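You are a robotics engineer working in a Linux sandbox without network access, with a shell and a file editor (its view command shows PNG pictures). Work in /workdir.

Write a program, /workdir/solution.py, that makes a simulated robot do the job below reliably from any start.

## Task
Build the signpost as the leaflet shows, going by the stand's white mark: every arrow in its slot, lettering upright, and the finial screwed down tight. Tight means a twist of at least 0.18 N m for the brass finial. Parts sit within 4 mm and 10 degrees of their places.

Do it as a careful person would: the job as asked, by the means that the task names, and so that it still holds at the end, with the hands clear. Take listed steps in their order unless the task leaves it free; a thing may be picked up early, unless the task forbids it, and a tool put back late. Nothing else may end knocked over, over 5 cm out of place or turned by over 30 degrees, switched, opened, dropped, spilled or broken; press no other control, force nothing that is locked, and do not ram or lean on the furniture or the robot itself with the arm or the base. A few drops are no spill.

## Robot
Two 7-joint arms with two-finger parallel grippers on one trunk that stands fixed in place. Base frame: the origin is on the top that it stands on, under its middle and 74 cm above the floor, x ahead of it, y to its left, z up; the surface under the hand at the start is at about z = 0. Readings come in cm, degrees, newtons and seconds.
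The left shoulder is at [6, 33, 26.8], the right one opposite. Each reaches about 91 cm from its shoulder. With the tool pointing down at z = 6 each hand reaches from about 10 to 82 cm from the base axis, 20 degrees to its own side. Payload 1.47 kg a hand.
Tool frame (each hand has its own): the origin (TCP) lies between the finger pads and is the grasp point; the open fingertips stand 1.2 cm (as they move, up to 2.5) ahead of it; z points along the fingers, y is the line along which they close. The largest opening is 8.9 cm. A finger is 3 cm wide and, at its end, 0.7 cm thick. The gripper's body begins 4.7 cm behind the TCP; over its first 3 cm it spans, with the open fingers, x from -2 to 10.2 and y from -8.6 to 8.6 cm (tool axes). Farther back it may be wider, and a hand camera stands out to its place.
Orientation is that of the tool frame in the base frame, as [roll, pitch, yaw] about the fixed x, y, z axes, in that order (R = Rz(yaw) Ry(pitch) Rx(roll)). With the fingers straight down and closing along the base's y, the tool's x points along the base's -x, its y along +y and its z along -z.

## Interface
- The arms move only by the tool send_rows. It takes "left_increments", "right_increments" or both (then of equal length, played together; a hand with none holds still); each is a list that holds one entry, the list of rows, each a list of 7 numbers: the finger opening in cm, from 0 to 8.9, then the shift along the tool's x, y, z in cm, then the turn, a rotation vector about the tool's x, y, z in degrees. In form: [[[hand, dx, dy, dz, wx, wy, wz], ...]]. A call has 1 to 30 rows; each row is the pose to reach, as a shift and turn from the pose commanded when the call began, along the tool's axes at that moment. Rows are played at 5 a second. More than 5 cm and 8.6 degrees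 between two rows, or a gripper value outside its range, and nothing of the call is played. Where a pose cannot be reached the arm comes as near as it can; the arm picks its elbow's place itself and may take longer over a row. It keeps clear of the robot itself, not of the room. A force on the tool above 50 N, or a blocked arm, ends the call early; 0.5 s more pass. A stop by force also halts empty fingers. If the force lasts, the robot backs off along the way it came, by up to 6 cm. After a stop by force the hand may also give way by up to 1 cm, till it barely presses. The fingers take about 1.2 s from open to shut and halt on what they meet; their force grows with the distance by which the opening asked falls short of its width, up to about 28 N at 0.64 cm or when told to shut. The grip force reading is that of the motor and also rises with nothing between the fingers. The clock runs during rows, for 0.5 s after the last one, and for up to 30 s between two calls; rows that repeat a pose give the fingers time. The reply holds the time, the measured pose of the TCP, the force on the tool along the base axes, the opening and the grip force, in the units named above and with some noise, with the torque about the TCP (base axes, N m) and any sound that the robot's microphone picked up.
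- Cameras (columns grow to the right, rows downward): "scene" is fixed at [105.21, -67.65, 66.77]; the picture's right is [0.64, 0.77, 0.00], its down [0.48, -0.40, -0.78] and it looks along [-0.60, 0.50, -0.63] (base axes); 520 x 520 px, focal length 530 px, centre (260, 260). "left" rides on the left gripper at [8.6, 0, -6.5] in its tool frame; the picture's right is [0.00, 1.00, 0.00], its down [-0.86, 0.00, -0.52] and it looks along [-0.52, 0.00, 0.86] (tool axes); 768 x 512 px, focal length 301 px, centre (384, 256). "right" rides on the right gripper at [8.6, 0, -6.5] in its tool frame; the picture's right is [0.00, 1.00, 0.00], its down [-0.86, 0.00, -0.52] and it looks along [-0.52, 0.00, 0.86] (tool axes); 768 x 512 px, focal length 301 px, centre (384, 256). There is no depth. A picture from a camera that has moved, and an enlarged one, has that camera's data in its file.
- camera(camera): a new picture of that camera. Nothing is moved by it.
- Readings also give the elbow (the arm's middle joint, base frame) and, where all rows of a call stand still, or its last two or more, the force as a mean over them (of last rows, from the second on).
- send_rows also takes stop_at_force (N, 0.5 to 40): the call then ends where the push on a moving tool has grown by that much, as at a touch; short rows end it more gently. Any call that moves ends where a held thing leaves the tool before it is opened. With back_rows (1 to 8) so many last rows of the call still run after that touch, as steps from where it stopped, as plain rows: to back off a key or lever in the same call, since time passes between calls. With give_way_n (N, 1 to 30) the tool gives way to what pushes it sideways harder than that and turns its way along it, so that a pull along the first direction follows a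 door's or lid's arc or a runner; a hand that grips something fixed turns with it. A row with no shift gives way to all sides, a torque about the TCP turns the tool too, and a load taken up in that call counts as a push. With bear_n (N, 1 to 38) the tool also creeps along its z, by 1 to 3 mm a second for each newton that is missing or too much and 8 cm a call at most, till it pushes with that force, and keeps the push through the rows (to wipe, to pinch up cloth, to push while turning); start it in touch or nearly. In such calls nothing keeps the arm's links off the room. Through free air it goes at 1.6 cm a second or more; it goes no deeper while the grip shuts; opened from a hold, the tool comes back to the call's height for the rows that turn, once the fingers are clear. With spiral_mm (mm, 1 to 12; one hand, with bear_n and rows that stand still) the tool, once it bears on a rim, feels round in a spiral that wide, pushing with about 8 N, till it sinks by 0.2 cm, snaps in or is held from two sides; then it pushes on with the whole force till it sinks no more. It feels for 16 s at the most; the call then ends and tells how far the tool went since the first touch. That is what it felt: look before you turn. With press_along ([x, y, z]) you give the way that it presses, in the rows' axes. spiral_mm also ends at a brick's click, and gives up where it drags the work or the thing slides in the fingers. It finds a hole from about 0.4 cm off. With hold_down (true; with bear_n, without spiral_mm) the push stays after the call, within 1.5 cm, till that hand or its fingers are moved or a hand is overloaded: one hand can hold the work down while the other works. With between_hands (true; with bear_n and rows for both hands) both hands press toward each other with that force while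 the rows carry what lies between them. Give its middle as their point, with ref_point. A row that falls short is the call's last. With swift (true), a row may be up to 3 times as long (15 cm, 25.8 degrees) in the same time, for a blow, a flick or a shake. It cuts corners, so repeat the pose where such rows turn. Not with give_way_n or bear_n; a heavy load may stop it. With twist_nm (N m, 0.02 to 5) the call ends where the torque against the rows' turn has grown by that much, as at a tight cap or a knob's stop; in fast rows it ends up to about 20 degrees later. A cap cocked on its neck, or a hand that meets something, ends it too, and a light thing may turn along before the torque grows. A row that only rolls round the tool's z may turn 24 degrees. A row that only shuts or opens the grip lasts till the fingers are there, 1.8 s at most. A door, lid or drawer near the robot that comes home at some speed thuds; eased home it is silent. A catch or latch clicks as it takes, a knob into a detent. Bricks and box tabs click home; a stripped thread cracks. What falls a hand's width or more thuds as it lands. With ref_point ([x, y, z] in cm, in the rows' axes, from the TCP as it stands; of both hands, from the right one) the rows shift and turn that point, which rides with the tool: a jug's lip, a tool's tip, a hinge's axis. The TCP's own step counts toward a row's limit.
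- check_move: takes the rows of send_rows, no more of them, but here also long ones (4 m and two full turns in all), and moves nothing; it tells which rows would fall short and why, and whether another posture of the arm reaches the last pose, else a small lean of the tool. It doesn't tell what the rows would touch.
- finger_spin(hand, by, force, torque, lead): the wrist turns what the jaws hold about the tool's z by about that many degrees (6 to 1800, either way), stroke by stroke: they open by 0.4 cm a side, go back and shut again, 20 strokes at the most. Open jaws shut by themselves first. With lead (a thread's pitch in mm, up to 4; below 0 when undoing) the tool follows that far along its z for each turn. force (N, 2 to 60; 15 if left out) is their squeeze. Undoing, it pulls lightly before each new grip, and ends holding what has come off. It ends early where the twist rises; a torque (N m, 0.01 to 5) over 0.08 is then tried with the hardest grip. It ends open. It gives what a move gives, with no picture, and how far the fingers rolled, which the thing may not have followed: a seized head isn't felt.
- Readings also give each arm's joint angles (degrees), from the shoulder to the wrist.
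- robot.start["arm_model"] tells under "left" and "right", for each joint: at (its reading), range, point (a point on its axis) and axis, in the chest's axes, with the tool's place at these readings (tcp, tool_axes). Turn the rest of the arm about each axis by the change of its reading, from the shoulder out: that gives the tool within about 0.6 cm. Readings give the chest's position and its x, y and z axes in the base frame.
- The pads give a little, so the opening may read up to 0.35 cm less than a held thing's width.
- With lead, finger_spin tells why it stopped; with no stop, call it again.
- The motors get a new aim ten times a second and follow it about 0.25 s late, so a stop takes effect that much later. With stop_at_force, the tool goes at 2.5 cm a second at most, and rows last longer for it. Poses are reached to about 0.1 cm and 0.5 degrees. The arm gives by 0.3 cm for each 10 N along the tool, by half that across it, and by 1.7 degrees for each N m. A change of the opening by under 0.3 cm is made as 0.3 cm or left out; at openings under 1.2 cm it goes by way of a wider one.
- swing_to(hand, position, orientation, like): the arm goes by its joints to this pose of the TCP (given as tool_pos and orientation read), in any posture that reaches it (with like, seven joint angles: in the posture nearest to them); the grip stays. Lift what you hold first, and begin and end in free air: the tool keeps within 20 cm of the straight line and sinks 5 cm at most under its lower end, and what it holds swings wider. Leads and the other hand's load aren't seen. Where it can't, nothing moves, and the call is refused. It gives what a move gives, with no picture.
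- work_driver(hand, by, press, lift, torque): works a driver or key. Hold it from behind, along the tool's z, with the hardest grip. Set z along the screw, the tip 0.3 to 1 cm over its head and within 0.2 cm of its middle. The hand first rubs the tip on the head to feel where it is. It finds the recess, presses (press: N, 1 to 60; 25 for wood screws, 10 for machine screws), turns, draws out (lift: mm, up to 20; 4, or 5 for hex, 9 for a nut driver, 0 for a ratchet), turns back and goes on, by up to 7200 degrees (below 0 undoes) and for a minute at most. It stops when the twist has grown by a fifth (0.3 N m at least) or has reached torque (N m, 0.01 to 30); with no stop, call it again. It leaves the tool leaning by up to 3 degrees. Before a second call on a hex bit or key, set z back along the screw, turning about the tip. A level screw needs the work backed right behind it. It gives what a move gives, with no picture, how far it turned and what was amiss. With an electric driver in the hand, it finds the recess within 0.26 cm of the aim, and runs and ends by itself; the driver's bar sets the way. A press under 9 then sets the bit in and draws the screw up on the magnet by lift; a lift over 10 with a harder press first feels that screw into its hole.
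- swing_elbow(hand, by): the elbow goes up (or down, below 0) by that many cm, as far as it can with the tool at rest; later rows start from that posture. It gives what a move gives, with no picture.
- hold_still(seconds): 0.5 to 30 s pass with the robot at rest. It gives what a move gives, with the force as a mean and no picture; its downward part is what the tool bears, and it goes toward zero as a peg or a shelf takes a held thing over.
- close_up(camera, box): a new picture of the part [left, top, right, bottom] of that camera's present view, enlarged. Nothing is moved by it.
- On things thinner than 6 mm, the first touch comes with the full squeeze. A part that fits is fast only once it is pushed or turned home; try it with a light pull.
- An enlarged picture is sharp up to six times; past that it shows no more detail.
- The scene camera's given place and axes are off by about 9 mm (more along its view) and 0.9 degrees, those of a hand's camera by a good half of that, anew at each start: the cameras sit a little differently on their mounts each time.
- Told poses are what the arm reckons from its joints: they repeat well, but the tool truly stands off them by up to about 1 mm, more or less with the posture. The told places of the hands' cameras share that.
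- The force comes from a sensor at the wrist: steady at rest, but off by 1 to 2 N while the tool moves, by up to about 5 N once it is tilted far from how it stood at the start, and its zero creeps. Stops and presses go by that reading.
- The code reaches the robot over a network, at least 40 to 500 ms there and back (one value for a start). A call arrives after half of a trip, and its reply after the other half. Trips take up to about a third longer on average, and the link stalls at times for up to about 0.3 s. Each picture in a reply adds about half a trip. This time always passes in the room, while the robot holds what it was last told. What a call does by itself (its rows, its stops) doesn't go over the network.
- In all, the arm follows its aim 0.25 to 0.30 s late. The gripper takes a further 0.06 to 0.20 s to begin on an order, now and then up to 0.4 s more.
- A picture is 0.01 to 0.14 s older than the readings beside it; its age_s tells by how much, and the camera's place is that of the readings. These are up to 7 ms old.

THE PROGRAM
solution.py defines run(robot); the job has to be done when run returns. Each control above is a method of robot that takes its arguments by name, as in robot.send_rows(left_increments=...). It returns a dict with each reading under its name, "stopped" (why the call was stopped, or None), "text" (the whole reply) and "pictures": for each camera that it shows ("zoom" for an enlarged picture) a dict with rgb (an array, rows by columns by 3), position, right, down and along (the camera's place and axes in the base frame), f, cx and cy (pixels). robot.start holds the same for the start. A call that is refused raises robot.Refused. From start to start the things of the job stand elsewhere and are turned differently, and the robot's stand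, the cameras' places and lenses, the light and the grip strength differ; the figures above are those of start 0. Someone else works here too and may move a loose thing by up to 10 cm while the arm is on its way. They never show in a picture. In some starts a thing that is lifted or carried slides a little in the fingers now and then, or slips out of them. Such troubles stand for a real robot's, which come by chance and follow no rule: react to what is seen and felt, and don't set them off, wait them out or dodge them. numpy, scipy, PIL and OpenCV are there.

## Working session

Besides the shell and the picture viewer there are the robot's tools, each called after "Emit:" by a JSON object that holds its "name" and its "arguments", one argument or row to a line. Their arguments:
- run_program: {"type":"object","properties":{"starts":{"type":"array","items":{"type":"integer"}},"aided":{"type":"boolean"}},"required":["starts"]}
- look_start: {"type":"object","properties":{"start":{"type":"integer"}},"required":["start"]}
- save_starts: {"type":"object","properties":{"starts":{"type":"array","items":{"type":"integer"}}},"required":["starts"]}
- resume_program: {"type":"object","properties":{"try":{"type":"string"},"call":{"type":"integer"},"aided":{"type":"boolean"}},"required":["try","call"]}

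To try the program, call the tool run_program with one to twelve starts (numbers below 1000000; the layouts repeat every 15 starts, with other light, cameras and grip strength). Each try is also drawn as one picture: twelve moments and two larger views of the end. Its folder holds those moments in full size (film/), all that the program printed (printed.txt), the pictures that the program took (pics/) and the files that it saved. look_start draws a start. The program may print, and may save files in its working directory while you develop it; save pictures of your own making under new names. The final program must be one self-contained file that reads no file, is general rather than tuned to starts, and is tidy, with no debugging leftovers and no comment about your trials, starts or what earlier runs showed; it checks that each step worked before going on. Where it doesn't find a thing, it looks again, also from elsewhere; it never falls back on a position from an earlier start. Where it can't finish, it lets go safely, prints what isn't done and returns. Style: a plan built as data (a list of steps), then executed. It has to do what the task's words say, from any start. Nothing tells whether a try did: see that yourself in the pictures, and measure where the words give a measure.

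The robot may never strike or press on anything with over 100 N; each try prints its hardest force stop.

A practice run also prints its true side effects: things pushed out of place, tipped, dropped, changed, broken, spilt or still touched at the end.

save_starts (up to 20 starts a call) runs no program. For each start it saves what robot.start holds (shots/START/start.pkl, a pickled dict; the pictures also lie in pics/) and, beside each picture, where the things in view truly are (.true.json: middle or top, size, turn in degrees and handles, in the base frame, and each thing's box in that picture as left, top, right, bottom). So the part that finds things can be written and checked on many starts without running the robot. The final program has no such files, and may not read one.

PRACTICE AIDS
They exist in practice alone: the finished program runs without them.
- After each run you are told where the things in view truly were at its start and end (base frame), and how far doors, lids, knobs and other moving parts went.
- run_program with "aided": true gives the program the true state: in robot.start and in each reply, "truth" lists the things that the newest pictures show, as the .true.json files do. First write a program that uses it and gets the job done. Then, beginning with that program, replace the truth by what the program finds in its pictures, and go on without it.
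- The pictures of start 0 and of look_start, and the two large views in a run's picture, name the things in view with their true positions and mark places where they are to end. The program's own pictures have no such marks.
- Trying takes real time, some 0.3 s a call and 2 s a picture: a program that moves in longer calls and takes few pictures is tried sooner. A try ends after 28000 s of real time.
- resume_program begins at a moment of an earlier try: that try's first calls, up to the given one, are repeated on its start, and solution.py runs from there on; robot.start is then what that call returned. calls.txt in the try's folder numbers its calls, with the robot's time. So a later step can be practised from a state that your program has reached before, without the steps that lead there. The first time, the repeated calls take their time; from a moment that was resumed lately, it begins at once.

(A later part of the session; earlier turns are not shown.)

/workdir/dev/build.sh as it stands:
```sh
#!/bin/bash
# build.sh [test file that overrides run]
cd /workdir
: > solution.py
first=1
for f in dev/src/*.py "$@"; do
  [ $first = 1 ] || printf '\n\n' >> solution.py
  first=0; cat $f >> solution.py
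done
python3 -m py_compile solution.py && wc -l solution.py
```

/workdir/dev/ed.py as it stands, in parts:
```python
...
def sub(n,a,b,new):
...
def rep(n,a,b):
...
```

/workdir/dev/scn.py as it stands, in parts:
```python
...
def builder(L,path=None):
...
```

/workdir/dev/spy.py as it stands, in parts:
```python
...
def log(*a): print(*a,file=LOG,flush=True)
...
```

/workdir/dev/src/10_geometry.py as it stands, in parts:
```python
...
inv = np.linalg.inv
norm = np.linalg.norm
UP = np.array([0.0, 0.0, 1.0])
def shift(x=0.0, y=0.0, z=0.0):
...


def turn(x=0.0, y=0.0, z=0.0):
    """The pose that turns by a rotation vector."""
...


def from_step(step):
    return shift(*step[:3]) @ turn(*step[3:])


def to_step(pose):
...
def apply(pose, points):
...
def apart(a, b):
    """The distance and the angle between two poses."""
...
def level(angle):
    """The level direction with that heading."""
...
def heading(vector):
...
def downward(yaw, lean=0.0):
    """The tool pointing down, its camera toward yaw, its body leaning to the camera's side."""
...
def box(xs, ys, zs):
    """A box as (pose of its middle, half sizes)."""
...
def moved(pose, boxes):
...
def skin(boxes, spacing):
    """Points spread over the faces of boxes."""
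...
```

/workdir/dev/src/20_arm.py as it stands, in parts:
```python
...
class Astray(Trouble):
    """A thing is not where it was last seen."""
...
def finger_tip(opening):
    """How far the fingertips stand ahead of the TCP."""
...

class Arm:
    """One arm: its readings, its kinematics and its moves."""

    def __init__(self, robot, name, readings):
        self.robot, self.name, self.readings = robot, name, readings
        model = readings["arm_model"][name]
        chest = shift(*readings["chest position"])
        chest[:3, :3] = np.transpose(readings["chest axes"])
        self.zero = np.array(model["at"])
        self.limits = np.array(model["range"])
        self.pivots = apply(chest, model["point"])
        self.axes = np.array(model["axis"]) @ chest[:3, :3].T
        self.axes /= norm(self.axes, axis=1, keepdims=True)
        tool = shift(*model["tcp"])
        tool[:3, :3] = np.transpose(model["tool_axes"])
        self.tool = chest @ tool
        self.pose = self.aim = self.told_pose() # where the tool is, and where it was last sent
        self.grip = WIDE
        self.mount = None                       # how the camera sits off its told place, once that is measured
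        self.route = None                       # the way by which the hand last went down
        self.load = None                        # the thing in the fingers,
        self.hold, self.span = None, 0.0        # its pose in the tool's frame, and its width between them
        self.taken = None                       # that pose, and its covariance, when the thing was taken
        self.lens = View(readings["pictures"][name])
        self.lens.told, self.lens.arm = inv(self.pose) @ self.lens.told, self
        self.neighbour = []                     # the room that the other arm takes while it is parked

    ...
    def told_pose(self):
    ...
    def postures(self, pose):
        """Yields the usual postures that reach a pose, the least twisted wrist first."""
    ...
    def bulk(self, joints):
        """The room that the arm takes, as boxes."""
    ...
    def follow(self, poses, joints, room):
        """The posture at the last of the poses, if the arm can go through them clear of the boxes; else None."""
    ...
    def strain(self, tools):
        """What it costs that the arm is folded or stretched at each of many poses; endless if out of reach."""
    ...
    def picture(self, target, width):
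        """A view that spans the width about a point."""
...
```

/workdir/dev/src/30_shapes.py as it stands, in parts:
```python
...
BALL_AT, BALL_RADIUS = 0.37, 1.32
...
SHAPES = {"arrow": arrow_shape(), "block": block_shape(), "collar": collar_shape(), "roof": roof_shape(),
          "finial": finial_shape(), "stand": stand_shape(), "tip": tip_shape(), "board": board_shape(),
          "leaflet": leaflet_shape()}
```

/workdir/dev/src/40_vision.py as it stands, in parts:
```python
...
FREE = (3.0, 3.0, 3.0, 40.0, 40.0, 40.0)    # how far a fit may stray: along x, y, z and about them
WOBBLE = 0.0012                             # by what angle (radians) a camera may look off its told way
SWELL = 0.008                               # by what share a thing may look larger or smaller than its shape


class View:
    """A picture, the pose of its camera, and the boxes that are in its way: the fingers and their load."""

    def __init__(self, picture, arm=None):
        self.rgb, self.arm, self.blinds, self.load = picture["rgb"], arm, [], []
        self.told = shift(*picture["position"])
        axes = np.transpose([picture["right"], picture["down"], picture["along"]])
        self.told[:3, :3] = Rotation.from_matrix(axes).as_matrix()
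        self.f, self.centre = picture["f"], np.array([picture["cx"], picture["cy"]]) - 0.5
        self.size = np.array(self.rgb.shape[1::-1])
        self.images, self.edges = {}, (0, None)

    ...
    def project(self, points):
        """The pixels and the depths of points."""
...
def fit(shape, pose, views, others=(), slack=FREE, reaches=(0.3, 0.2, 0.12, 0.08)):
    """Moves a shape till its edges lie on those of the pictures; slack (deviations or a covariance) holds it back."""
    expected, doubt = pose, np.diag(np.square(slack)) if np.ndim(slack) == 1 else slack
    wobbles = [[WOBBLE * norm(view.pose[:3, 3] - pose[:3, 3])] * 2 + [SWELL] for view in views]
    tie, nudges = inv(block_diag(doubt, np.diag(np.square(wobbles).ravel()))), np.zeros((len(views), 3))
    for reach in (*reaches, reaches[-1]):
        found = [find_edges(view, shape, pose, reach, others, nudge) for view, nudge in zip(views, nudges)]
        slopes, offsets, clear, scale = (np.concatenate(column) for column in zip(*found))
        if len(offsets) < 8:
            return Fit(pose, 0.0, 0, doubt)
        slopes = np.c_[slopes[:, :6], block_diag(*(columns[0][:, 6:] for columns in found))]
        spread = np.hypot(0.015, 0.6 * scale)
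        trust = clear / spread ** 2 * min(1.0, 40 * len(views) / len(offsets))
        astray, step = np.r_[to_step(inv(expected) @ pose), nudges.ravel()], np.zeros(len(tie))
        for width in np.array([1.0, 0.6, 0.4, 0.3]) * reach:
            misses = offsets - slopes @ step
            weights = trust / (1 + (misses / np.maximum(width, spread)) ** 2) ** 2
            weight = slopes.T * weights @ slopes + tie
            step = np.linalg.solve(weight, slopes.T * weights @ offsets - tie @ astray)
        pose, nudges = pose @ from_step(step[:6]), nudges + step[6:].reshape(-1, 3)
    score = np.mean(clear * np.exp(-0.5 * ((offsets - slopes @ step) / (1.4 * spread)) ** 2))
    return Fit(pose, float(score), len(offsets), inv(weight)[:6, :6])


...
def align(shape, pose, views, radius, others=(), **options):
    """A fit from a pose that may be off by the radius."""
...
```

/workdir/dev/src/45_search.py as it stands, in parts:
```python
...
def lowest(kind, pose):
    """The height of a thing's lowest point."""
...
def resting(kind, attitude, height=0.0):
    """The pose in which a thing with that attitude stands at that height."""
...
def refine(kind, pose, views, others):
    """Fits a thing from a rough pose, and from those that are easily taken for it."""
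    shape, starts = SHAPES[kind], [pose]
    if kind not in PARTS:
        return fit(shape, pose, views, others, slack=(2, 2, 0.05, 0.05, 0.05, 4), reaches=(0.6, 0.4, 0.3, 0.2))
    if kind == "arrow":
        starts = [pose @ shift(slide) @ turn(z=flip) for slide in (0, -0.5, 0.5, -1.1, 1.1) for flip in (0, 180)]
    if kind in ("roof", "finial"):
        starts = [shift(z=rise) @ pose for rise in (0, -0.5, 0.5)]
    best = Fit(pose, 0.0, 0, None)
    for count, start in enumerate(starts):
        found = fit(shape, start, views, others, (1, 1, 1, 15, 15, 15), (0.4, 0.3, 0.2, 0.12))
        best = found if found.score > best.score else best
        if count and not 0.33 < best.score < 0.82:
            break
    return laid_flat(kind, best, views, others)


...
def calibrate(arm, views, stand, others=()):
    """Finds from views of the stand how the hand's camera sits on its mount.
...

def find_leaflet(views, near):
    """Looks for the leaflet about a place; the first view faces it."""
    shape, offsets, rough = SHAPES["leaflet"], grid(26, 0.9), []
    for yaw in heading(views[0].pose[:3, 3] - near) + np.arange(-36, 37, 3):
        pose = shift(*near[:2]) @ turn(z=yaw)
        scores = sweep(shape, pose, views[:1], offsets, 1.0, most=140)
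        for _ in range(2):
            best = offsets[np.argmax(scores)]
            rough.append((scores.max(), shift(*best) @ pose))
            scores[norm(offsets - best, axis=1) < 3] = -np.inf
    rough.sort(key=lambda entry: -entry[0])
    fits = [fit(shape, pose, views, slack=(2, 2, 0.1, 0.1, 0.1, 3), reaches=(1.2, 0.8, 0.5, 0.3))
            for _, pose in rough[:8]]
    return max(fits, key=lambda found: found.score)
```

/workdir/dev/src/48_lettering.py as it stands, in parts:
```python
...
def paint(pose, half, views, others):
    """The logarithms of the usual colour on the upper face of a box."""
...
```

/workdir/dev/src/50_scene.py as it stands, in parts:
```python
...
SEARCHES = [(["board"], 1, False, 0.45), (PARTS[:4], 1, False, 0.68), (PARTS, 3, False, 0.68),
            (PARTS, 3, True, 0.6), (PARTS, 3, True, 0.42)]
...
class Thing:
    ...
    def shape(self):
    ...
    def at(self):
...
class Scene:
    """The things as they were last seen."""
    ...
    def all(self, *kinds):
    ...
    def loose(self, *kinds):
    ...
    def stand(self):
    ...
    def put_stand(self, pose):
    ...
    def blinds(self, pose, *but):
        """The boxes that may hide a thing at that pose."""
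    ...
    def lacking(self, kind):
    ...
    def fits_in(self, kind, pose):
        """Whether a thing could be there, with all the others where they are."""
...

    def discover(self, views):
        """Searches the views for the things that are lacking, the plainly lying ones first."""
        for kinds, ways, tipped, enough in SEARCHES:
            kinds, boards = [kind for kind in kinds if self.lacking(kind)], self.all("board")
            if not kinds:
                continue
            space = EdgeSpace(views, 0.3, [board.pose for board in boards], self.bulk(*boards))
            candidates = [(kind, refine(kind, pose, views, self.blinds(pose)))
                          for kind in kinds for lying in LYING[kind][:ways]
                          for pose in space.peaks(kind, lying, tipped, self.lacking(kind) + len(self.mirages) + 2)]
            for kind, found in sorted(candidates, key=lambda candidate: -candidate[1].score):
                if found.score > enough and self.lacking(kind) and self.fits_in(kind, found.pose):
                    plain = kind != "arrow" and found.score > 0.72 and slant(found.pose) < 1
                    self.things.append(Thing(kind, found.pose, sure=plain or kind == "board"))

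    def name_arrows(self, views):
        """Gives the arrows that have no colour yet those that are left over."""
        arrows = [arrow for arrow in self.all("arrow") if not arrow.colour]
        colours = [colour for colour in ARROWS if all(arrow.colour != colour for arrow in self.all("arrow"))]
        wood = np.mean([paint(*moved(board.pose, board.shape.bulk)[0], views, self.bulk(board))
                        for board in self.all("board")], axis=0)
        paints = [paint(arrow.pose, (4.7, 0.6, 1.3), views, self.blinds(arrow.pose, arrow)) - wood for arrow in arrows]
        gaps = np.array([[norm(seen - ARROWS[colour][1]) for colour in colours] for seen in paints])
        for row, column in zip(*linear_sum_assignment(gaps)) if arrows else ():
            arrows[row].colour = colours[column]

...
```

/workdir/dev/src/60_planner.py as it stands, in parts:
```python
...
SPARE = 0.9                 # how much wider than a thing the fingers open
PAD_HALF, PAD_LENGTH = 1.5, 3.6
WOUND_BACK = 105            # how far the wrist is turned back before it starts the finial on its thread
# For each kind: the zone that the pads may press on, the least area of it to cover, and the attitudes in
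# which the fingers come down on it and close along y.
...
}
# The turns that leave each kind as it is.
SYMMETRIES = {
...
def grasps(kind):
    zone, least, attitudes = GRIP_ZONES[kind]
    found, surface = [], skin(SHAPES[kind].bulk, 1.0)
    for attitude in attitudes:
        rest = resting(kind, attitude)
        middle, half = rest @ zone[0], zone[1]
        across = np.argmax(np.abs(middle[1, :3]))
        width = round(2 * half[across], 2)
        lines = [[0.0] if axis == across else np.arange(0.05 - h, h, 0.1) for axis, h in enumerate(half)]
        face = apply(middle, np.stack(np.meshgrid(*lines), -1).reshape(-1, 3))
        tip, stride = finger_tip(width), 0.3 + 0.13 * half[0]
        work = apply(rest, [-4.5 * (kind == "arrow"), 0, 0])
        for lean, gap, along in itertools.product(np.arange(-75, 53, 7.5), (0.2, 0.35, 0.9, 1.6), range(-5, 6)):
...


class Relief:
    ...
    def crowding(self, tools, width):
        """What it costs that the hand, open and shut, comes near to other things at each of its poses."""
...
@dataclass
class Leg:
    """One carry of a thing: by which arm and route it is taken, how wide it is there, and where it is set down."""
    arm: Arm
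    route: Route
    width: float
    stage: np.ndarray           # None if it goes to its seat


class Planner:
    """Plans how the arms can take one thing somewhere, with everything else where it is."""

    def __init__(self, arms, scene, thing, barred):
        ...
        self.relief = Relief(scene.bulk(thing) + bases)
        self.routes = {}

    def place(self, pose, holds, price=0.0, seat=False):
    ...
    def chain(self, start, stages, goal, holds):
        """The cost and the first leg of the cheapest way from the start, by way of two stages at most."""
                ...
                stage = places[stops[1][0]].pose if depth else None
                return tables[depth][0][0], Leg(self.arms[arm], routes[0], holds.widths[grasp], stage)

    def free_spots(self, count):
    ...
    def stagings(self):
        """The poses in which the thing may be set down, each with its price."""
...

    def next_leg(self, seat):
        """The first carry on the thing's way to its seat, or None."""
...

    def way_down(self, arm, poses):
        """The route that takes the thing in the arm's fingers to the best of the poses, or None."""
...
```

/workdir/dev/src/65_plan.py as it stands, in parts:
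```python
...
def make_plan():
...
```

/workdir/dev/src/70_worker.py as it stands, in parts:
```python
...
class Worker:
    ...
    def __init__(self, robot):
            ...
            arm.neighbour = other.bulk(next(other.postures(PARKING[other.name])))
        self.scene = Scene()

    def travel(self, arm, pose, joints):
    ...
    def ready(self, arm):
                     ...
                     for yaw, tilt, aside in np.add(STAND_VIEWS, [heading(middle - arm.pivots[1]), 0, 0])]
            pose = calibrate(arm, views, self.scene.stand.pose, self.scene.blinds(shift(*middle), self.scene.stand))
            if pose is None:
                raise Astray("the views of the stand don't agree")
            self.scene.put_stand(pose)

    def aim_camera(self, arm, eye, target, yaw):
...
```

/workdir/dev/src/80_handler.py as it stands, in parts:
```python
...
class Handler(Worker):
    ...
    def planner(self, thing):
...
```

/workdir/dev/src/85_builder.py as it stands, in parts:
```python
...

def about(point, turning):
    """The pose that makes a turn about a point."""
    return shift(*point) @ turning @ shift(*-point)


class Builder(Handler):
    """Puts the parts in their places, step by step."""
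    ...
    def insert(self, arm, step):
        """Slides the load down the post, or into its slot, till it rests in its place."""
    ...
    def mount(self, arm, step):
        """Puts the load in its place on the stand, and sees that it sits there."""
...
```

View /workdir/dev/a.png

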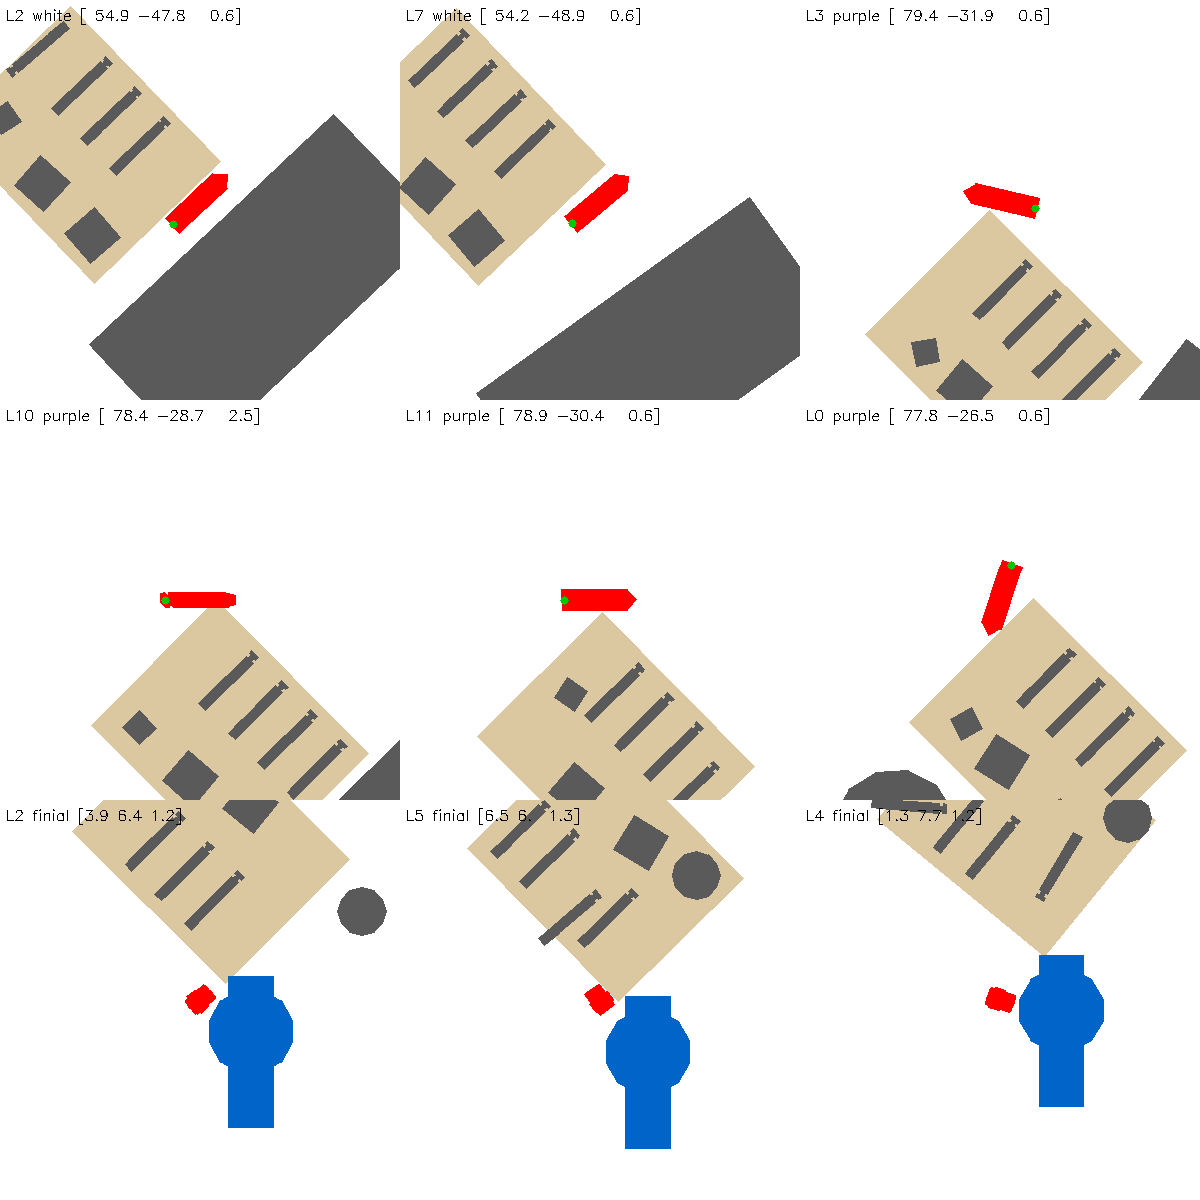

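```bash
cd /workdir && cat > dev/t_x.py <<'E'
import sys; sys.path.insert(0,'/workdir/dev')
from scn import *
w=builder(3); a=w.right
print(a.limits.T)
wrist = apply(inv(a.tool), a.pivots[5]); print(wrist, norm(a.pivots[3]-a.pivots[1]), norm(a.pivots[5]-a.pivots[3]))
for roll in (0,4,8,12):
  for yaw in (90,-90):
    best=None
    for x in np.arange(72,86,0.25):
        T=shift(x,-31,0.3)@turn(y=-roll)@downward(yaw)@shift(z=-2.45)
        js=list(a.postures(T))
        if js and a.strain(T)<np.inf: best=(x,js[0],a.strain(T))
    print(roll,yaw,best)
E
python3 dev/t_x.py; grep -h "check_move" runs/023_start1/log.txt runs/022_start1/log.txt 2>/dev/null | head -3 | cut -c1-300
```

```text
[[-175. -116. -175.   -3. -175.  -95. -175.]
 [ 175.  118.  175.  181.  175.  178.  175.]]
[  6.6   3.8 -24.7] 29.776538239069236 35.11636080780262
0 90 (np.float64(78.25), array([  1.6,  74.1,  -0. ,  32.5,   0. ,  73.4, -88.4]), array(1.3))
0 -90 (np.float64(78.25), array([ 1.6, 74.1, -0. , 32.5,  0. , 73.4, 91.6]), array(1.3))
4 90 (np.float64(80.25), array([  1.6,  76.3,  -0. ,  29.4,  -0.1,  70.3, -88.4]), array(1.3))
4 -90 (np.float64(80.25), array([ 1.6, 76.3, -0. , 29.5, -0.1, 70.3, 91.6]), array(1.3))
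8 90 (np.float64(82.25), array([  1.6,  78.3,  -0.1,  27. ,  -0.2,  66.6, -88.4]), array(1.3))
8 -90 (np.float64(82.25), array([ 1.6, 78.3, -0.1, 27. , -0.2, 66.6, 91.6]), array(1.3))
12 90 (np.float64(84.0), array([  1.6,  79. ,  -0.1,  27. ,  -0.3,  61.8, -88.3]), array(1.3))
12 -90 (np.float64(84.0), array([ 1.6, 79. , -0.1, 27. , -0.3, 61.8, 91.7]), array(1.3))
```

```bash
cd /workdir && cat dev/ed.py; grep -h "^grip" runs/02*/log.txt runs/019*/log.txt | awk '{printf "%s ", int($4)}' | tr ' ' '\n' | sort -n | uniq -c | tr '\n' ';'; echo; grep -n "\.mount\|\.lens\|view\.arm\|\.arm\b" dev/src/*.py | grep -v "leg.arm" | cut -c1-170
```

```text
import glob
def F(n): return glob.glob(f'/workdir/dev/src/{n}_*.py')[0]
def sub(n,a,b,new):
    p=F(n); s=open(p).read(); i=s.index(a); j=s.index(b,i+1) if b else len(s); open(p,'w').write(s[:i]+new+s[j:])
def rep(n,a,b):
    p=F(n); s=open(p).read(); assert a in s,a; open(p,'w').write(s.replace(a,b))
      3 21;      2 22;     25 23;      7 24;      1 26;     19 27;     13 28;
dev/src/20_arm.py:86:        self.mount = None                       # how the camera sits off its told place, once that is measured
dev/src/20_arm.py:91:        self.lens = View(readings["pictures"][name])
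dev/src/20_arm.py:92:        self.lens.told, self.lens.arm = inv(self.pose) @ self.lens.told, self
dev/src/20_arm.py:196:        return 1.5 * (self.name == "left") + 2.0 * (self.mount is None)
dev/src/20_arm.py:283:        pixel, depth = self.lens.project(apply(inv(self.pose), target))
dev/src/20_arm.py:284:        size = np.clip(width * self.lens.f / depth, 128, self.lens.size[0]) * np.array([1, 2 / 3])
dev/src/20_arm.py:285:        corner = np.clip(pixel - size / 2, 0, self.lens.size - size)
dev/src/20_arm.py:288:        self.pose = view.told @ inv(self.lens.told)
dev/src/40_vision.py:12:        self.rgb, self.arm, self.blinds, self.load = picture["rgb"], arm, [], []
dev/src/40_vision.py:22:        return self.told if self.arm is None or self.arm.mount is None else self.told @ self.arm.mount
dev/src/45_search.py:161:    arm.mount = np.eye(4)
dev/src/45_search.py:174:            weight, wanted = prior, -prior @ np.r_[to_step(arm.mount), tilt]
dev/src/45_search.py:181:        arm.mount, stand = arm.mount @ from_step(step[:6]), stand @ from_step(step[6:])
dev/src/45_search.py:184:    arm.mount = None
dev/src/70_worker.py:60:        if arm.mount is None and self.scene.stand:
dev/src/70_worker.py:135:        if self.right.mount is not None:
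dev/src/80_handler.py:30:            if thing is not view.arm.load:
dev/src/85_builder.py:29:                counts[way] = len(arm.lens.outline(socket.shape, inv(path[-1]) @ socket.pose, blinds)[0])
dev/src/85_builder.py:209:                self.mount(arm, step)
```

```bash
cd /workdir && cat > /tmp/e1.py <<'E'
import sys; sys.path.insert(0,'/workdir/dev')
from ed import *
# ---- cameras
rep('20','''class Arm:
    """One arm: its readings, its kinematics and its moves."""

    def __init__(self, robot, name, readings):
        self.robot, self.name, self.readings = robot, name, readings
''','''class Camera:
    """One of the robot's cameras."""

    def __init__(self, robot, name, readings):
        self.robot, self.name = robot, name
        self.lens = View(readings["pictures"][name], self)
        self.mount = None                       # how the camera sits off its told place, once that is measured

    def zoom(self, target, width):
        """A view that spans the width about a point, which is given in the same frame as the lens."""
        lens = self.lens
        pixel, depth = lens.project(target)
        size = np.clip(width * lens.f / depth / lens.size[0], 1 / 6, 1) * lens.size
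        corner = np.clip(pixel - size / 2, 0, lens.size - size)
        reply = self.robot.close_up(camera=self.name, box=np.r_[corner, corner + size].round().tolist())
        return View(reply["pictures"]["zoom"], self)


class Arm(Camera):
    """One arm with the camera on its hand: its readings, its kinematics and its moves."""

    def __init__(self, robot, name, readings):
        super().__init__(robot, name, readings)
        self.readings = readings
''')
rep('20','''        self.mount = None                       # how the camera sits off its told place, once that is measured
        self.route''','''        self.route''')
rep('20','''        self.lens = View(readings["pictures"][name])
        self.lens.told, self.lens.arm = inv(self.pose) @ self.lens.told, self
''','''        self.lens.told = inv(self.pose) @ self.lens.told
''')
rep('20','''        self.pose = self.aim = self.told_pose() # where the tool is, and where it was last sent
''','''        self.pose = self.told_pose()            # where the tool is,
        self.aim = self.pose                    # and where it was last sent
''')
sub('20','        pixel, depth = self.lens.project(apply(inv(self.pose), target))','        self.pose = view.told','''        view = self.zoom(apply(inv(self.pose), target), width)
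''')
rep('40','''    def __init__(self, picture, arm=None):
        self.rgb, self.arm, self.blinds, self.load = picture["rgb"], arm, [], []
''','''    def __init__(self, picture, camera):
        self.rgb, self.camera, self.blinds, self.load = picture["rgb"], camera, [], []
        self.wobble = 0.0012    # by what angle (radians) the camera may look off its told way
        self.swell = 0.008      # by what share a thing may look larger or smaller than its shape
''')
rep('40','''WOBBLE = 0.0012                             # by what angle (radians) a camera may look off its told way
SWELL = 0.008                               # by what share a thing may look larger or smaller than its shape
''','')
rep('40','self.told if self.arm is None or self.arm.mount is None else self.told @ self.arm.mount','self.told if self.camera.mount is None else self.told @ self.camera.mount')
rep('40','[[WOBBLE * norm(view.pose[:3, 3] - pose[:3, 3])] * 2 + [SWELL] for view in views]','[[view.wobble * norm(view.pose[:3, 3] - pose[:3, 3])] * 2 + [view.swell] for view in views]')
rep('45','''def find_leaflet(''','''def calibrate_fixed(camera, stand, others):
    """Finds from a view of the stand how the fixed camera sits on its mount."""
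    view = camera.zoom(apply(stand, 9 * UP), 40)
    view.wobble, view.swell, score = 1e-5, 1e-4, 0.0
    for radius in (6.0, 1.0, 0.3, 0.2):
        found = align(SHAPES["stand"], stand, [view], radius, others, slack=(2, 2, 2, 1, 1, 1))
        camera.mount, score = inv(view.told) @ stand @ inv(found.pose) @ view.pose, found.score
    log("fixed camera", round(score, 2), found.count, to_step(camera.mount))
    if score < 0.6:
        camera.mount = None


def find_leaflet(''')
rep('70','''        self.scene = Scene()
''','''        self.fixed = Camera(robot, "scene", readings)
        self.scene = Scene()
''')
rep('70','''            pose = calibrate(arm, views, self.scene.stand.pose, self.scene.blinds(shift(*middle), self.scene.stand))
            if pose is None:
                raise Astray("the views of the stand don't agree")
            self.scene.put_stand(pose)
''','''            others = self.scene.blinds(shift(*middle), self.scene.stand)
            pose = calibrate(arm, views, self.scene.stand.pose, others)
            if pose is None:
                raise Astray("the views of the stand don't agree")
            self.scene.put_stand(pose)
            if self.fixed.mount is None:
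                calibrate_fixed(self.fixed, pose, others + arm.bulk(arm.joints))
''')
# ---- finial: more starts, and its colour
rep('45','''        starts = [shift(z=rise) @ pose for rise in (0, -0.5, 0.5)]
''','''        starts = [shift(z=rise) @ pose for rise in (0, -0.5, 0.5)]
    if kind == "finial":
        attitudes = [turn()] + [turn(z=yaw) @ turn(y=84) for yaw in range(0, 360, 40)]
        starts += [shift(*apply(pose, BALL_AT * UP)) @ attitude @ shift(z=-BALL_AT) for attitude in attitudes]
''')
sub('50','    def discover(','            space =','''    def tint(self, pose, half, views, *but):
        """The logarithms of the colour of a box's upper face over those of the boards."""
        wood = [paint(*moved(board.pose, board.shape.bulk)[0], views, self.bulk(board)) for board in self.all("board")]
        return paint(pose, half, views, self.blinds(pose, *but)) - np.mean(wood or 0, axis=0)

    def looks_right(self, kind, pose, views):
        """Whether a thing has the colour of its kind, where that is telling: the finial is of brass."""
        if kind != "finial":
            return True
        red, _, blue = self.tint(shift(*apply(pose, BALL_AT * UP)), (0.9, 0.9, 1.0), views)
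        log("tint", pose[:3, 3], round(red - blue, 2))
        return red - blue > -0.15

    def discover(self, views):
        """Searches the views for the things that are lacking, the plainly lying ones first."""
        for kinds, ways, tipped, enough in SEARCHES:
            kinds, boards = [kind for kind in kinds if self.lacking(kind)], self.all("board")
            if not kinds:
                continue
''')
rep('50','''                if found.score > enough and self.lacking(kind) and self.fits_in(kind, found.pose):
''','''                if (found.score > enough and self.lacking(kind) and self.fits_in(kind, found.pose)
                        and self.looks_right(kind, found.pose, views)):
''')
sub('50','        wood = np.mean([paint(','        gaps =','''        paints = [self.tint(arrow.pose, (4.7, 0.6, 1.3), views, arrow) for arrow in arrows]
''')
# ---- planner
rep('60','''WOUND_BACK =''','''NEST = 1.8                  # how far the fingertips stand apart when they draw a thing along by its top
TIPPING = 7                 # by how much the fingers may tip a thing that the hand can't reach squarely
WOUND_BACK =''')
sub('60','class Leg:','class Planner','''class Leg:
    """One move of a thing: the arm, its route, and the thing's width and pose in the fingers."""
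    arm: Arm
    route: Route
    width: float
    hold: np.ndarray
    stage: np.ndarray           # where it is left; None if it goes to its seat
    dragged: bool = False


''')
rep('60','''                return tables[depth][0][0], Leg(self.arms[arm], routes[0], holds.widths[grasp], stage)
''','''                hold = inv(routes[0].tool) @ start.pose
                return tables[depth][0][0], Leg(self.arms[arm], routes[0], holds.widths[grasp], hold, stage)
''')
sub('60','    def next_leg(','    def way_down','''    def tipped(self):
        """The thing's pose when it is tipped toward the nearer shoulder."""
        kind, pose = self.thing.kind, self.thing.pose
        inward = min((arm.pivots[1] - pose[:3, 3] for arm in self.arms), key=norm)
        tipping = about(pose[:3, 3], turn(*TIPPING * level(heading(inward) + 90)))
        return resting(kind, tipping @ pose, lowest(kind, pose))

    def drags(self, holds):
        """Yields the ways to draw the thing over level ground to where it can be grasped, each with its cost."""
        thing, relief = self.thing, self.relief
        body, ground = apply(thing.pose, thing.shape.hull), lowest(thing.kind, thing.pose)
        body, top = np.r_[body, (body + thing.at) / 2], np.r_[thing.at[:2], body[:, 2].max()]
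        if thing.kind == "finial":
            top = apply(thing.pose, BALL_AT * UP) + np.sqrt(BALL_RADIUS ** 2 - NEST ** 2 / 4) * UP
        for way, length in itertools.product(range(0, 360, 20), (3, 6)):
            run = shift(*length * level(way))
            cells = relief.cells(body + np.arange(1, length + 0.5, 0.5)[:, None, None] * level(way))
            if np.abs(relief.heights[cells[..., 0], cells[..., 1]] - ground).max() > 0.5:
                continue
            tools = np.array([shift(*top + PAD_HALF * abs(np.sin(np.radians(lean))) * UP * (thing.kind != "finial"))
                              @ downward(way + side, lean) @ shift(z=-finger_tip(NEST))
                              for side in (-90, 90) for lean in (0, 12, -12, 25)])
            costs = relief.crowding(tools, NEST - SPARE) + relief.crowding(run @ tools, NEST - SPARE)
            costs += 0.2 * length + 20 * (1 + tools[:, 2, 2])
            if costs.min() < np.inf:
                costs += (self.place(run @ thing.pose, holds).costs + holds.costs).min()
                for arm in self.arms:
                    for tool, cost in zip(tools, costs + arm.reluctance + arm.strain(tools) + arm.strain(run @ tools)):
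                        if cost < np.inf and all(max(apart(tool, other)) > 1 for _, other in self.barred):
                            yield cost, arm, tool, run @ thing.pose

    def next_leg(self, seat):
        """The first move on the thing's way to its seat, or None."""
        holds = grasps(self.thing.kind)
        goal, stages = self.place(seat, holds, seat=True), []
        for pose in (self.thing.pose, self.tipped()):
            start = self.place(pose, holds)
            cost, leg = self.chain(start, [], goal, holds)
            if cost > 9 and start.costs.min() < np.inf:
                stages = stages or [self.place(stage, holds, price) for stage, price in self.stagings()]
                cost, leg = self.chain(start, stages, goal, holds)
            self.cost = cost
            if leg:
                return leg
        for cost, arm, tool, stage in sorted(self.drags(holds), key=lambda drag: drag[0]):
            hold = inv(tool) @ self.thing.pose
            route = self.route(arm, tool, NEST - SPARE, hold)
            self.cost = cost
            if route:
                return Leg(arm, route, NEST - SPARE, hold, stage, dragged=True)
        return None

''')
rep('85','''def about(point, turning):
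    """The pose that makes a turn about a point."""
    return shift(*point) @ turning @ shift(*-point)


''','')
rep('10','''def from_step(step):''','''def about(point, turning):
    """The pose that makes a turn about a point."""
    return shift(*point) @ turning @ shift(*-point)


def from_step(step):''')
E
python3 /tmp/e1.py && dev/build.sh dev/spy.py && (ONLY="white purple finial" python3 dev/t_plan.py 2 3 5 > /tmp/p1.txt 2>&1 &  ONLY="white purple finial" python3 dev/t_plan.py 7 10 11 > /tmp/p2.txt 2>&1; wait); cat /tmp/p1.txt /tmp/p2.txt | cut -c1-320
```

```text
2252 solution.py
## 2
white [ 54.9 -47.8   0.6] NO WAY 2s
finial [3.9 6.4 1.2] | r DRAG c1.9 lean12 yaw70 0s to[-1.7  8.4  1.2]/81 | r DRAG c2.7 lean25 yaw50 3s to[-4.  10.3  1.2]/81 | l c19.6 lean-3 yaw131 2s to[25.1 11.4  3. ]/84 | r c5.3 lean-54 yaw-0 2s to[25.1 11.4  3.4]/0 | r c0.0 lean-0 yaw0 1s
## 3
purple [ 79.4 -31.9   0.6] | r c20.9 lean-2 yaw77 6s to[31.4  8.5  2.4]/90 | r c12.4 lean-60 yaw-60 6s to[31.4  8.5  6.5]/90 | r c2.2 lean45 yaw150 0s
finial [15.  -2.9  2.9] | r c7.2 lean16 yaw-31 2s to[24.1 12.4  3.4]/0 | r c0.0 lean-0 yaw45 1s
## 5
finial [6.5 6.  1.3] | r DRAG c4.6 lean12 yaw50 0s to[1.9 9.9 1.3]/84 | r c11.8 lean15 yaw37 2s to[25.4  9.7  3.1]/84 | r c5.3 lean-54 yaw-0 2s to[25.4  9.7  3.4]/0 | r c0.0 lean-0 yaw0 1s
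## 7
white [ 54.2 -48.9   0.6] | r c15.5 lean31 yaw-47 8s to[ 52.7 -35.9   6.5]/90 | r c4.4 lean60 yaw-60 0s
finial [15.1 -3.1  2.8] | r c7.4 lean15 yaw-47 2s to[25.6  8.7  3.4]/0 | r c0.0 lean-0 yaw0 1s
## 10
purple [ 78.4 -28.7   2.5] NO WAY 0s
pink arrow at 19.5 cm MISSING
## 11
purple [ 78.9 -30.4   0.6] | r c17.5 lean23 yaw-87 6s to[29.6 10.3  6.4]/90 | r c2.3 lean45 yaw-90 0s
finial [9.5 5.5 2.9] | r c11.8 lean8 yaw48 2s to[24.5 12.4  3. ]/84 | r c5.3 lean-54 yaw-0 2s to[24.5 12.4  3.3]/0 | r c0.0 lean-0 yaw0 1s
```

```bash
cd /workdir && cat > /tmp/e2.py <<'E'
import sys; sys.path.insert(0,'/workdir/dev')
from ed import *
sub('60','# For each kind: the zone','# The turns that leave','''# Where each kind is grasped: the zone that the pads may press on, the least area of it to cover, and the
# attitudes in which the fingers come down on it and close along y.
GRIP_ZONES = [
    ("arrow", box((-3.7, 3.4), (-0.6, 0.6), (-1.3, 1.3)), 0.8,
     [turn(z=yaw) @ turn(x=roll) for yaw in (0, 180) for roll in (0, 90, 180, 270)]),
    ("block", box((-2.5, 2.5), (-2.5, 2.5), (-1.7, 1.7)), 2.5, [turn(), turn(y=180)]),
    ("collar", box((-1.5, 1.5), (-1.5, 1.5), (-2.0, 2.0)), 2.0, [turn()]),
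    ("roof", box((-0.8, 0.8), (-2.9, 2.9), (-0.7, 0.2)), 0.75, [turn(), turn(y=180)]),
    ("finial", box((-0.5, 0.5), (-1.32, 1.32), (-0.13, 0.87)), 0.93, [turn(), turn(y=84), turn(y=-84)]),
    ("finial", box((-0.5, 0.5), (-0.5, 0.5), (-1.65, 1.69)), 0.93, [turn(x=90), turn(x=-90)]),
]
''')
rep('60','''    zone, least, attitudes = GRIP_ZONES[kind]
    found, surface = [], skin(SHAPES[kind].bulk, 1.0)
    for attitude in attitudes:
        rest = resting(kind, attitude)
''','''    found, surface = [], skin(SHAPES[kind].bulk, 1.0)
    for zone, least, rest in [(zone, least, resting(kind, attitude))
                              for name, zone, least, attitudes in GRIP_ZONES if name == kind for attitude in attitudes]:
''')
rep('60','''TIPPING = 7                 # by how much the fingers may tip a thing that the hand can't reach squarely
''','')
sub('60','    def tipped(self):','    def drags','''    def starts(self):
        """Yields the thing's pose, then that pose tipped a little toward the nearer shoulder, as the fingers may."""
        kind, pose = self.thing.kind, self.thing.pose
        axis = level(heading(min((arm.pivots[1] - pose[:3, 3] for arm in self.arms), key=norm)) + 90)
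        for angle in (0, 7, 15):
            tipped = resting(kind, about(pose[:3, 3], turn(*angle * axis)) @ pose, lowest(kind, pose))
            if tipped[2, 3] < pose[2, 3] + 0.22:
                yield tipped

''')
rep('60','for pose in (self.thing.pose, self.tipped()):','for pose in self.starts():')
E
python3 /tmp/e2.py && dev/build.sh dev/spy.py && (ONLY="finial" python3 dev/t_plan.py 2 4 5 11 > /tmp/p1.txt 2>&1 &  ONLY="purple" python3 dev/t_plan.py 10 > /tmp/p2.txt 2>&1; wait); cat /tmp/p1.txt /tmp/p2.txt | cut -c1-320
cat > dev/t_x.py <<'E'
import sys; sys.path.insert(0,'/workdir/dev')
from scn import *
w=builder(2); sc=w.scene
for step in make_plan():
    th=min([t for t in sc.loose(step.kind) if t.colour==step.colour],key=lambda t:norm(t.at-sc.stand.at))
    if step.colour=='white': break
    th.pose,th.seat=sc.stand.pose@step.seat,step.seat
p=w.planner(th); relief=p.relief; holds=grasps('arrow')
lf=sc.all('leaflet')[0]; print('in leaflet frame',apply(inv(lf.pose),apply(th.pose,th.shape.hull))[:,0].min(), heading(lf.pose[:3,0]), heading(th.pose[:3,0]))
body=apply(th.pose,th.shape.hull)
for way,length in itertools.product(range(0,360,20),(3,6,9)):
    cells = relief.cells(body + np.arange(1, length + 0.5, 0.5)[:, None, None] * level(way))
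    h=relief.heights[cells[..., 0], cells[..., 1]].max()
    if h<0.5:
        run=shift(*length*level(way)); top=np.r_[th.at[:2],1.2]
        tools = np.array([shift(*top + PAD_HALF * abs(np.sin(np.radians(lean))) * UP)@ downward(way + side, lean) @ shift(z=-finger_tip(NEST)) for side in (-90, 90) for lean in (0, 12, -12, 25)])
        print(way,length,relief.crowding(tools,0.9),relief.crowding(run@tools,0.9),p.place(run@th.pose,holds).costs.min())
E
python3 dev/t_x.py
```

```text
2253 solution.py
## 2
finial [3.9 6.4 1.2] | r DRAG c1.9 lean12 yaw70 1s to[-1.7  8.4  1.2]/81 | r DRAG c2.7 lean25 yaw50 3s to[-4.  10.3  1.2]/81 | l c19.6 lean-3 yaw131 3s to[25.1 11.4  3. ]/84 | r c5.3 lean-54 yaw-0 2s to[25.1 11.4  3.4]/0 | r c0.0 lean-0 yaw0 1s
## 4
finial [1.3 7.7 1.2] | r c6.9 lean14 yaw72 2s to[25.6  9.3  3.4]/0 | r c0.0 lean-0 yaw0 1s
## 5
finial [6.5 6.  1.3] | r DRAG c4.6 lean12 yaw50 0s to[1.9 9.9 1.3]/84 | r c11.8 lean15 yaw37 2s to[25.4  9.7  3.1]/84 | r c5.3 lean-54 yaw-0 2s to[25.4  9.7  3.4]/0 | r c0.0 lean-0 yaw0 1s
## 11
finial [9.5 5.5 2.9] | r c11.8 lean8 yaw48 2s to[24.5 12.4  3. ]/84 | r c5.3 lean-54 yaw-0 2s to[24.5 12.4  3.3]/0 | r c0.0 lean-0 yaw0 1s
## 10
pink arrow at 19.5 cm MISSING
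in leaflet frame 12.248660264632981 43.37104421093686 -46.985834311368066
140 3 [inf inf inf inf inf inf inf inf] [2.  inf 2.7 inf inf inf inf inf] inf
140 6 [inf inf inf inf inf inf inf inf] [0.1 0.1 0.8 0.8 inf inf 0.8 inf] inf
140 9 [inf inf inf inf inf inf inf inf] [0.  0.  0.7 0.8 inf inf 3.  inf] inf
160 3 [inf inf inf inf inf inf inf inf] [0.1 0.  3.1 0.8 inf inf 3.  inf] inf
180 3 [inf inf inf inf inf inf inf inf] [inf 2.7 inf 3.1 inf inf 2.7 inf] inf
260 3 [inf inf inf inf inf inf inf inf] [inf inf inf inf inf inf inf 0.8] inf
280 3 [inf inf inf inf inf inf inf inf] [inf inf 3.1 inf 0.8 0.1 3.1 0. ] inf
300 3 [inf inf inf inf inf inf inf inf] [inf inf 0.8 inf 0.1 0.1 0.8 0.1] inf
300 6 [inf inf inf inf inf inf inf inf] [inf inf  3. inf  0.  0.  3.  0.] inf
300 9 [inf inf inf inf inf inf inf inf] [inf inf inf inf 2.  0.1 inf 0. ] inf
```

```bash
cd /workdir && cat > /tmp/e3.py <<'E'
import sys; sys.path.insert(0,'/workdir/dev')
from ed import *
sub('60','    def starts(self):','    def way_down','''    def carry_from(self, pose, goal, holds):
        """The cost and the first leg of the way from a pose; if need be, the fingers tip an arrow a little."""
        kind = self.thing.kind
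        for angle in (0, 7, -7, 15, -15) if kind == "arrow" else (0,):
            tipped = resting(kind, pose @ turn(x=angle), lowest(kind, pose))
            if tipped[2, 3] < pose[2, 3] + 0.22:
                start = self.place(tipped, holds)
                cost, leg = self.chain(start, [], goal, holds)
                if cost > 9 and start.costs.min() < np.inf:
                    self.stages = self.stages or [self.place(stage, holds, price) for stage, price in self.stagings()]
                    cost, leg = self.chain(start, self.stages, goal, holds)
                if leg:
                    return cost, leg
        return np.inf, None

    def drag(self, way, length):
        """The cost and the leg that draw the thing by its top over level ground."""
        thing, relief, width = self.thing, self.relief, NEST - SPARE
        run, body = shift(*length * level(way)), apply(thing.pose, 0.8 * thing.shape.hull)
        cells = relief.cells(body + np.arange(1, length + 0.5, 0.5)[:, None, None] * level(way))
        if np.abs(relief.heights[cells[..., 0], cells[..., 1]] - lowest(thing.kind, thing.pose)).max() > 0.5:
            return np.inf, None
        top, edge = np.r_[thing.at[:2], apply(thing.pose, thing.shape.hull)[:, 2].max()], PAD_HALF
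        if thing.kind == "finial":
            top, edge = apply(thing.pose, BALL_AT * UP) + np.sqrt(BALL_RADIUS ** 2 - NEST ** 2 / 4) * UP, 0.0
        options = []
        for side, lean, aside in itertools.product((-90, 90), (0, 12, -12, 25), (0, -0.7, 0.7)):
            tool = (shift(*top + edge * abs(np.sin(np.radians(lean))) * UP) @ downward(way + side, lean)
                    @ shift(aside, 0, -finger_tip(NEST)))
            if all(max(apart(tool, other)) > 1 for _, other in self.barred):
                options.append((tool, abs(aside) + abs(lean) / 10 * (1 + edge)))
        tools, costs = map(np.array, zip(*options))
        costs += relief.crowding(tools, width) + relief.crowding(run @ tools, width) + 0.3 * length
        costs = np.array([costs + arm.reluctance + arm.strain(tools) + arm.strain(run @ tools) for arm in self.arms])
        for choice in np.argsort(costs, None)[:min(np.isfinite(costs).sum(), 8)]:
            arm, tool = self.arms[choice // len(tools)], tools[choice % len(tools)]
            route = self.route(arm, tool, width, inv(tool) @ thing.pose)
            if route and arm.follow([route.above, tool, run @ tool], route.joints, self.room) is not None:
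                return costs.flat[choice], Leg(arm, route, width, inv(tool) @ thing.pose, run @ thing.pose, True)
        return np.inf, None

    def next_leg(self, seat):
        """The first move on the thing's way to its seat, or None; what can't be grasped is dragged clear first."""
        pose, holds = self.thing.pose, grasps(self.thing.kind)
        goal = self.place(seat, holds, seat=True)
        least, best = self.carry_from(pose, goal, holds)
        ways = heading(pose[:3, 2 * (self.thing.kind == "finial")]) + np.arange(0, 360, 22.5)
        for way, length in itertools.product(ways, (3, 7)) if best is None else ():
            cost, leg = self.drag(way, length)
            cost += self.carry_from(leg.stage, goal, holds)[0] if leg else 0
            if cost < least:
                least, best = cost, leg
        self.cost = least
        return best

''')
rep('60','''        self.routes = {}
''','''        self.routes, self.stages = {}, []
''')
E
python3 /tmp/e3.py && dev/build.sh dev/spy.py && (ONLY="finial white" python3 dev/t_plan.py 2 > /tmp/p1.txt 2>&1 &  ONLY="finial white purple" python3 dev/t_plan.py 5 7 3 11 > /tmp/p2.txt 2>&1; wait); cat /tmp/p1.txt /tmp/p2.txt | cut -c1-320
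```

```text
2254 solution.py
## 2
white [ 54.9 -47.8   0.6] | r DRAG c18.3 lean-0 yaw43 7s to[ 59.7 -53.    0.6]/90 | r c15.3 lean15 yaw-47 6s to[21.7 -4.2  6.5]/90 | r c2.2 lean38 yaw120 0s
finial [3.9 6.4 1.2] | r DRAG c17.8 lean25 yaw41 4s to[2.  8.6 1.2]/81 | r c13.7 lean5 yaw135 3s to[25.1 11.4  3.4]/0 | r c0.0 lean-0 yaw0 1s
## 5
finial [6.5 6.  1.3] | r DRAG c18.0 lean12 yaw59 3s to[3.9 7.5 1.3]/84 | r c13.8 lean-45 yaw-143 2s to[25.4  9.7  3.1]/84 | r c5.3 lean-54 yaw-0 2s to[25.4  9.7  3.4]/0 | r c0.0 lean-0 yaw0 1s
## 7
white [ 54.2 -48.9   0.6] | r c17.0 lean15 yaw-48 6s to[ 52.7 -35.9   6.5]/90 | r c5.1 lean45 yaw0 0s
finial [15.1 -3.1  2.8] | r c7.4 lean15 yaw-47 3s to[25.6  8.7  3.4]/0 | r c0.0 lean-0 yaw0 1s
## 3
purple [ 79.4 -31.9   0.6] | r c21.0 lean0 yaw77 6s to[31.4  8.5  2.4]/90 | r c12.4 lean-60 yaw-60 6s to[31.4  8.5  6.5]/90 | r c2.2 lean45 yaw150 0s
finial [15.  -2.9  2.9] | r c7.2 lean16 yaw-31 2s to[24.1 12.4  3.4]/0 | r c0.0 lean-0 yaw45 1s
## 11
purple [ 78.9 -30.4   0.6] | r c17.5 lean23 yaw-87 6s to[29.6 10.3  6.4]/90 | r c2.3 lean45 yaw-90 0s
finial [9.5 5.5 2.9] | r c11.8 lean8 yaw48 2s to[24.5 12.4  3. ]/84 | r c5.3 lean-54 yaw-0 3s to[24.5 12.4  3.3]/0 | r c0.0 lean-0 yaw0 1s
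```

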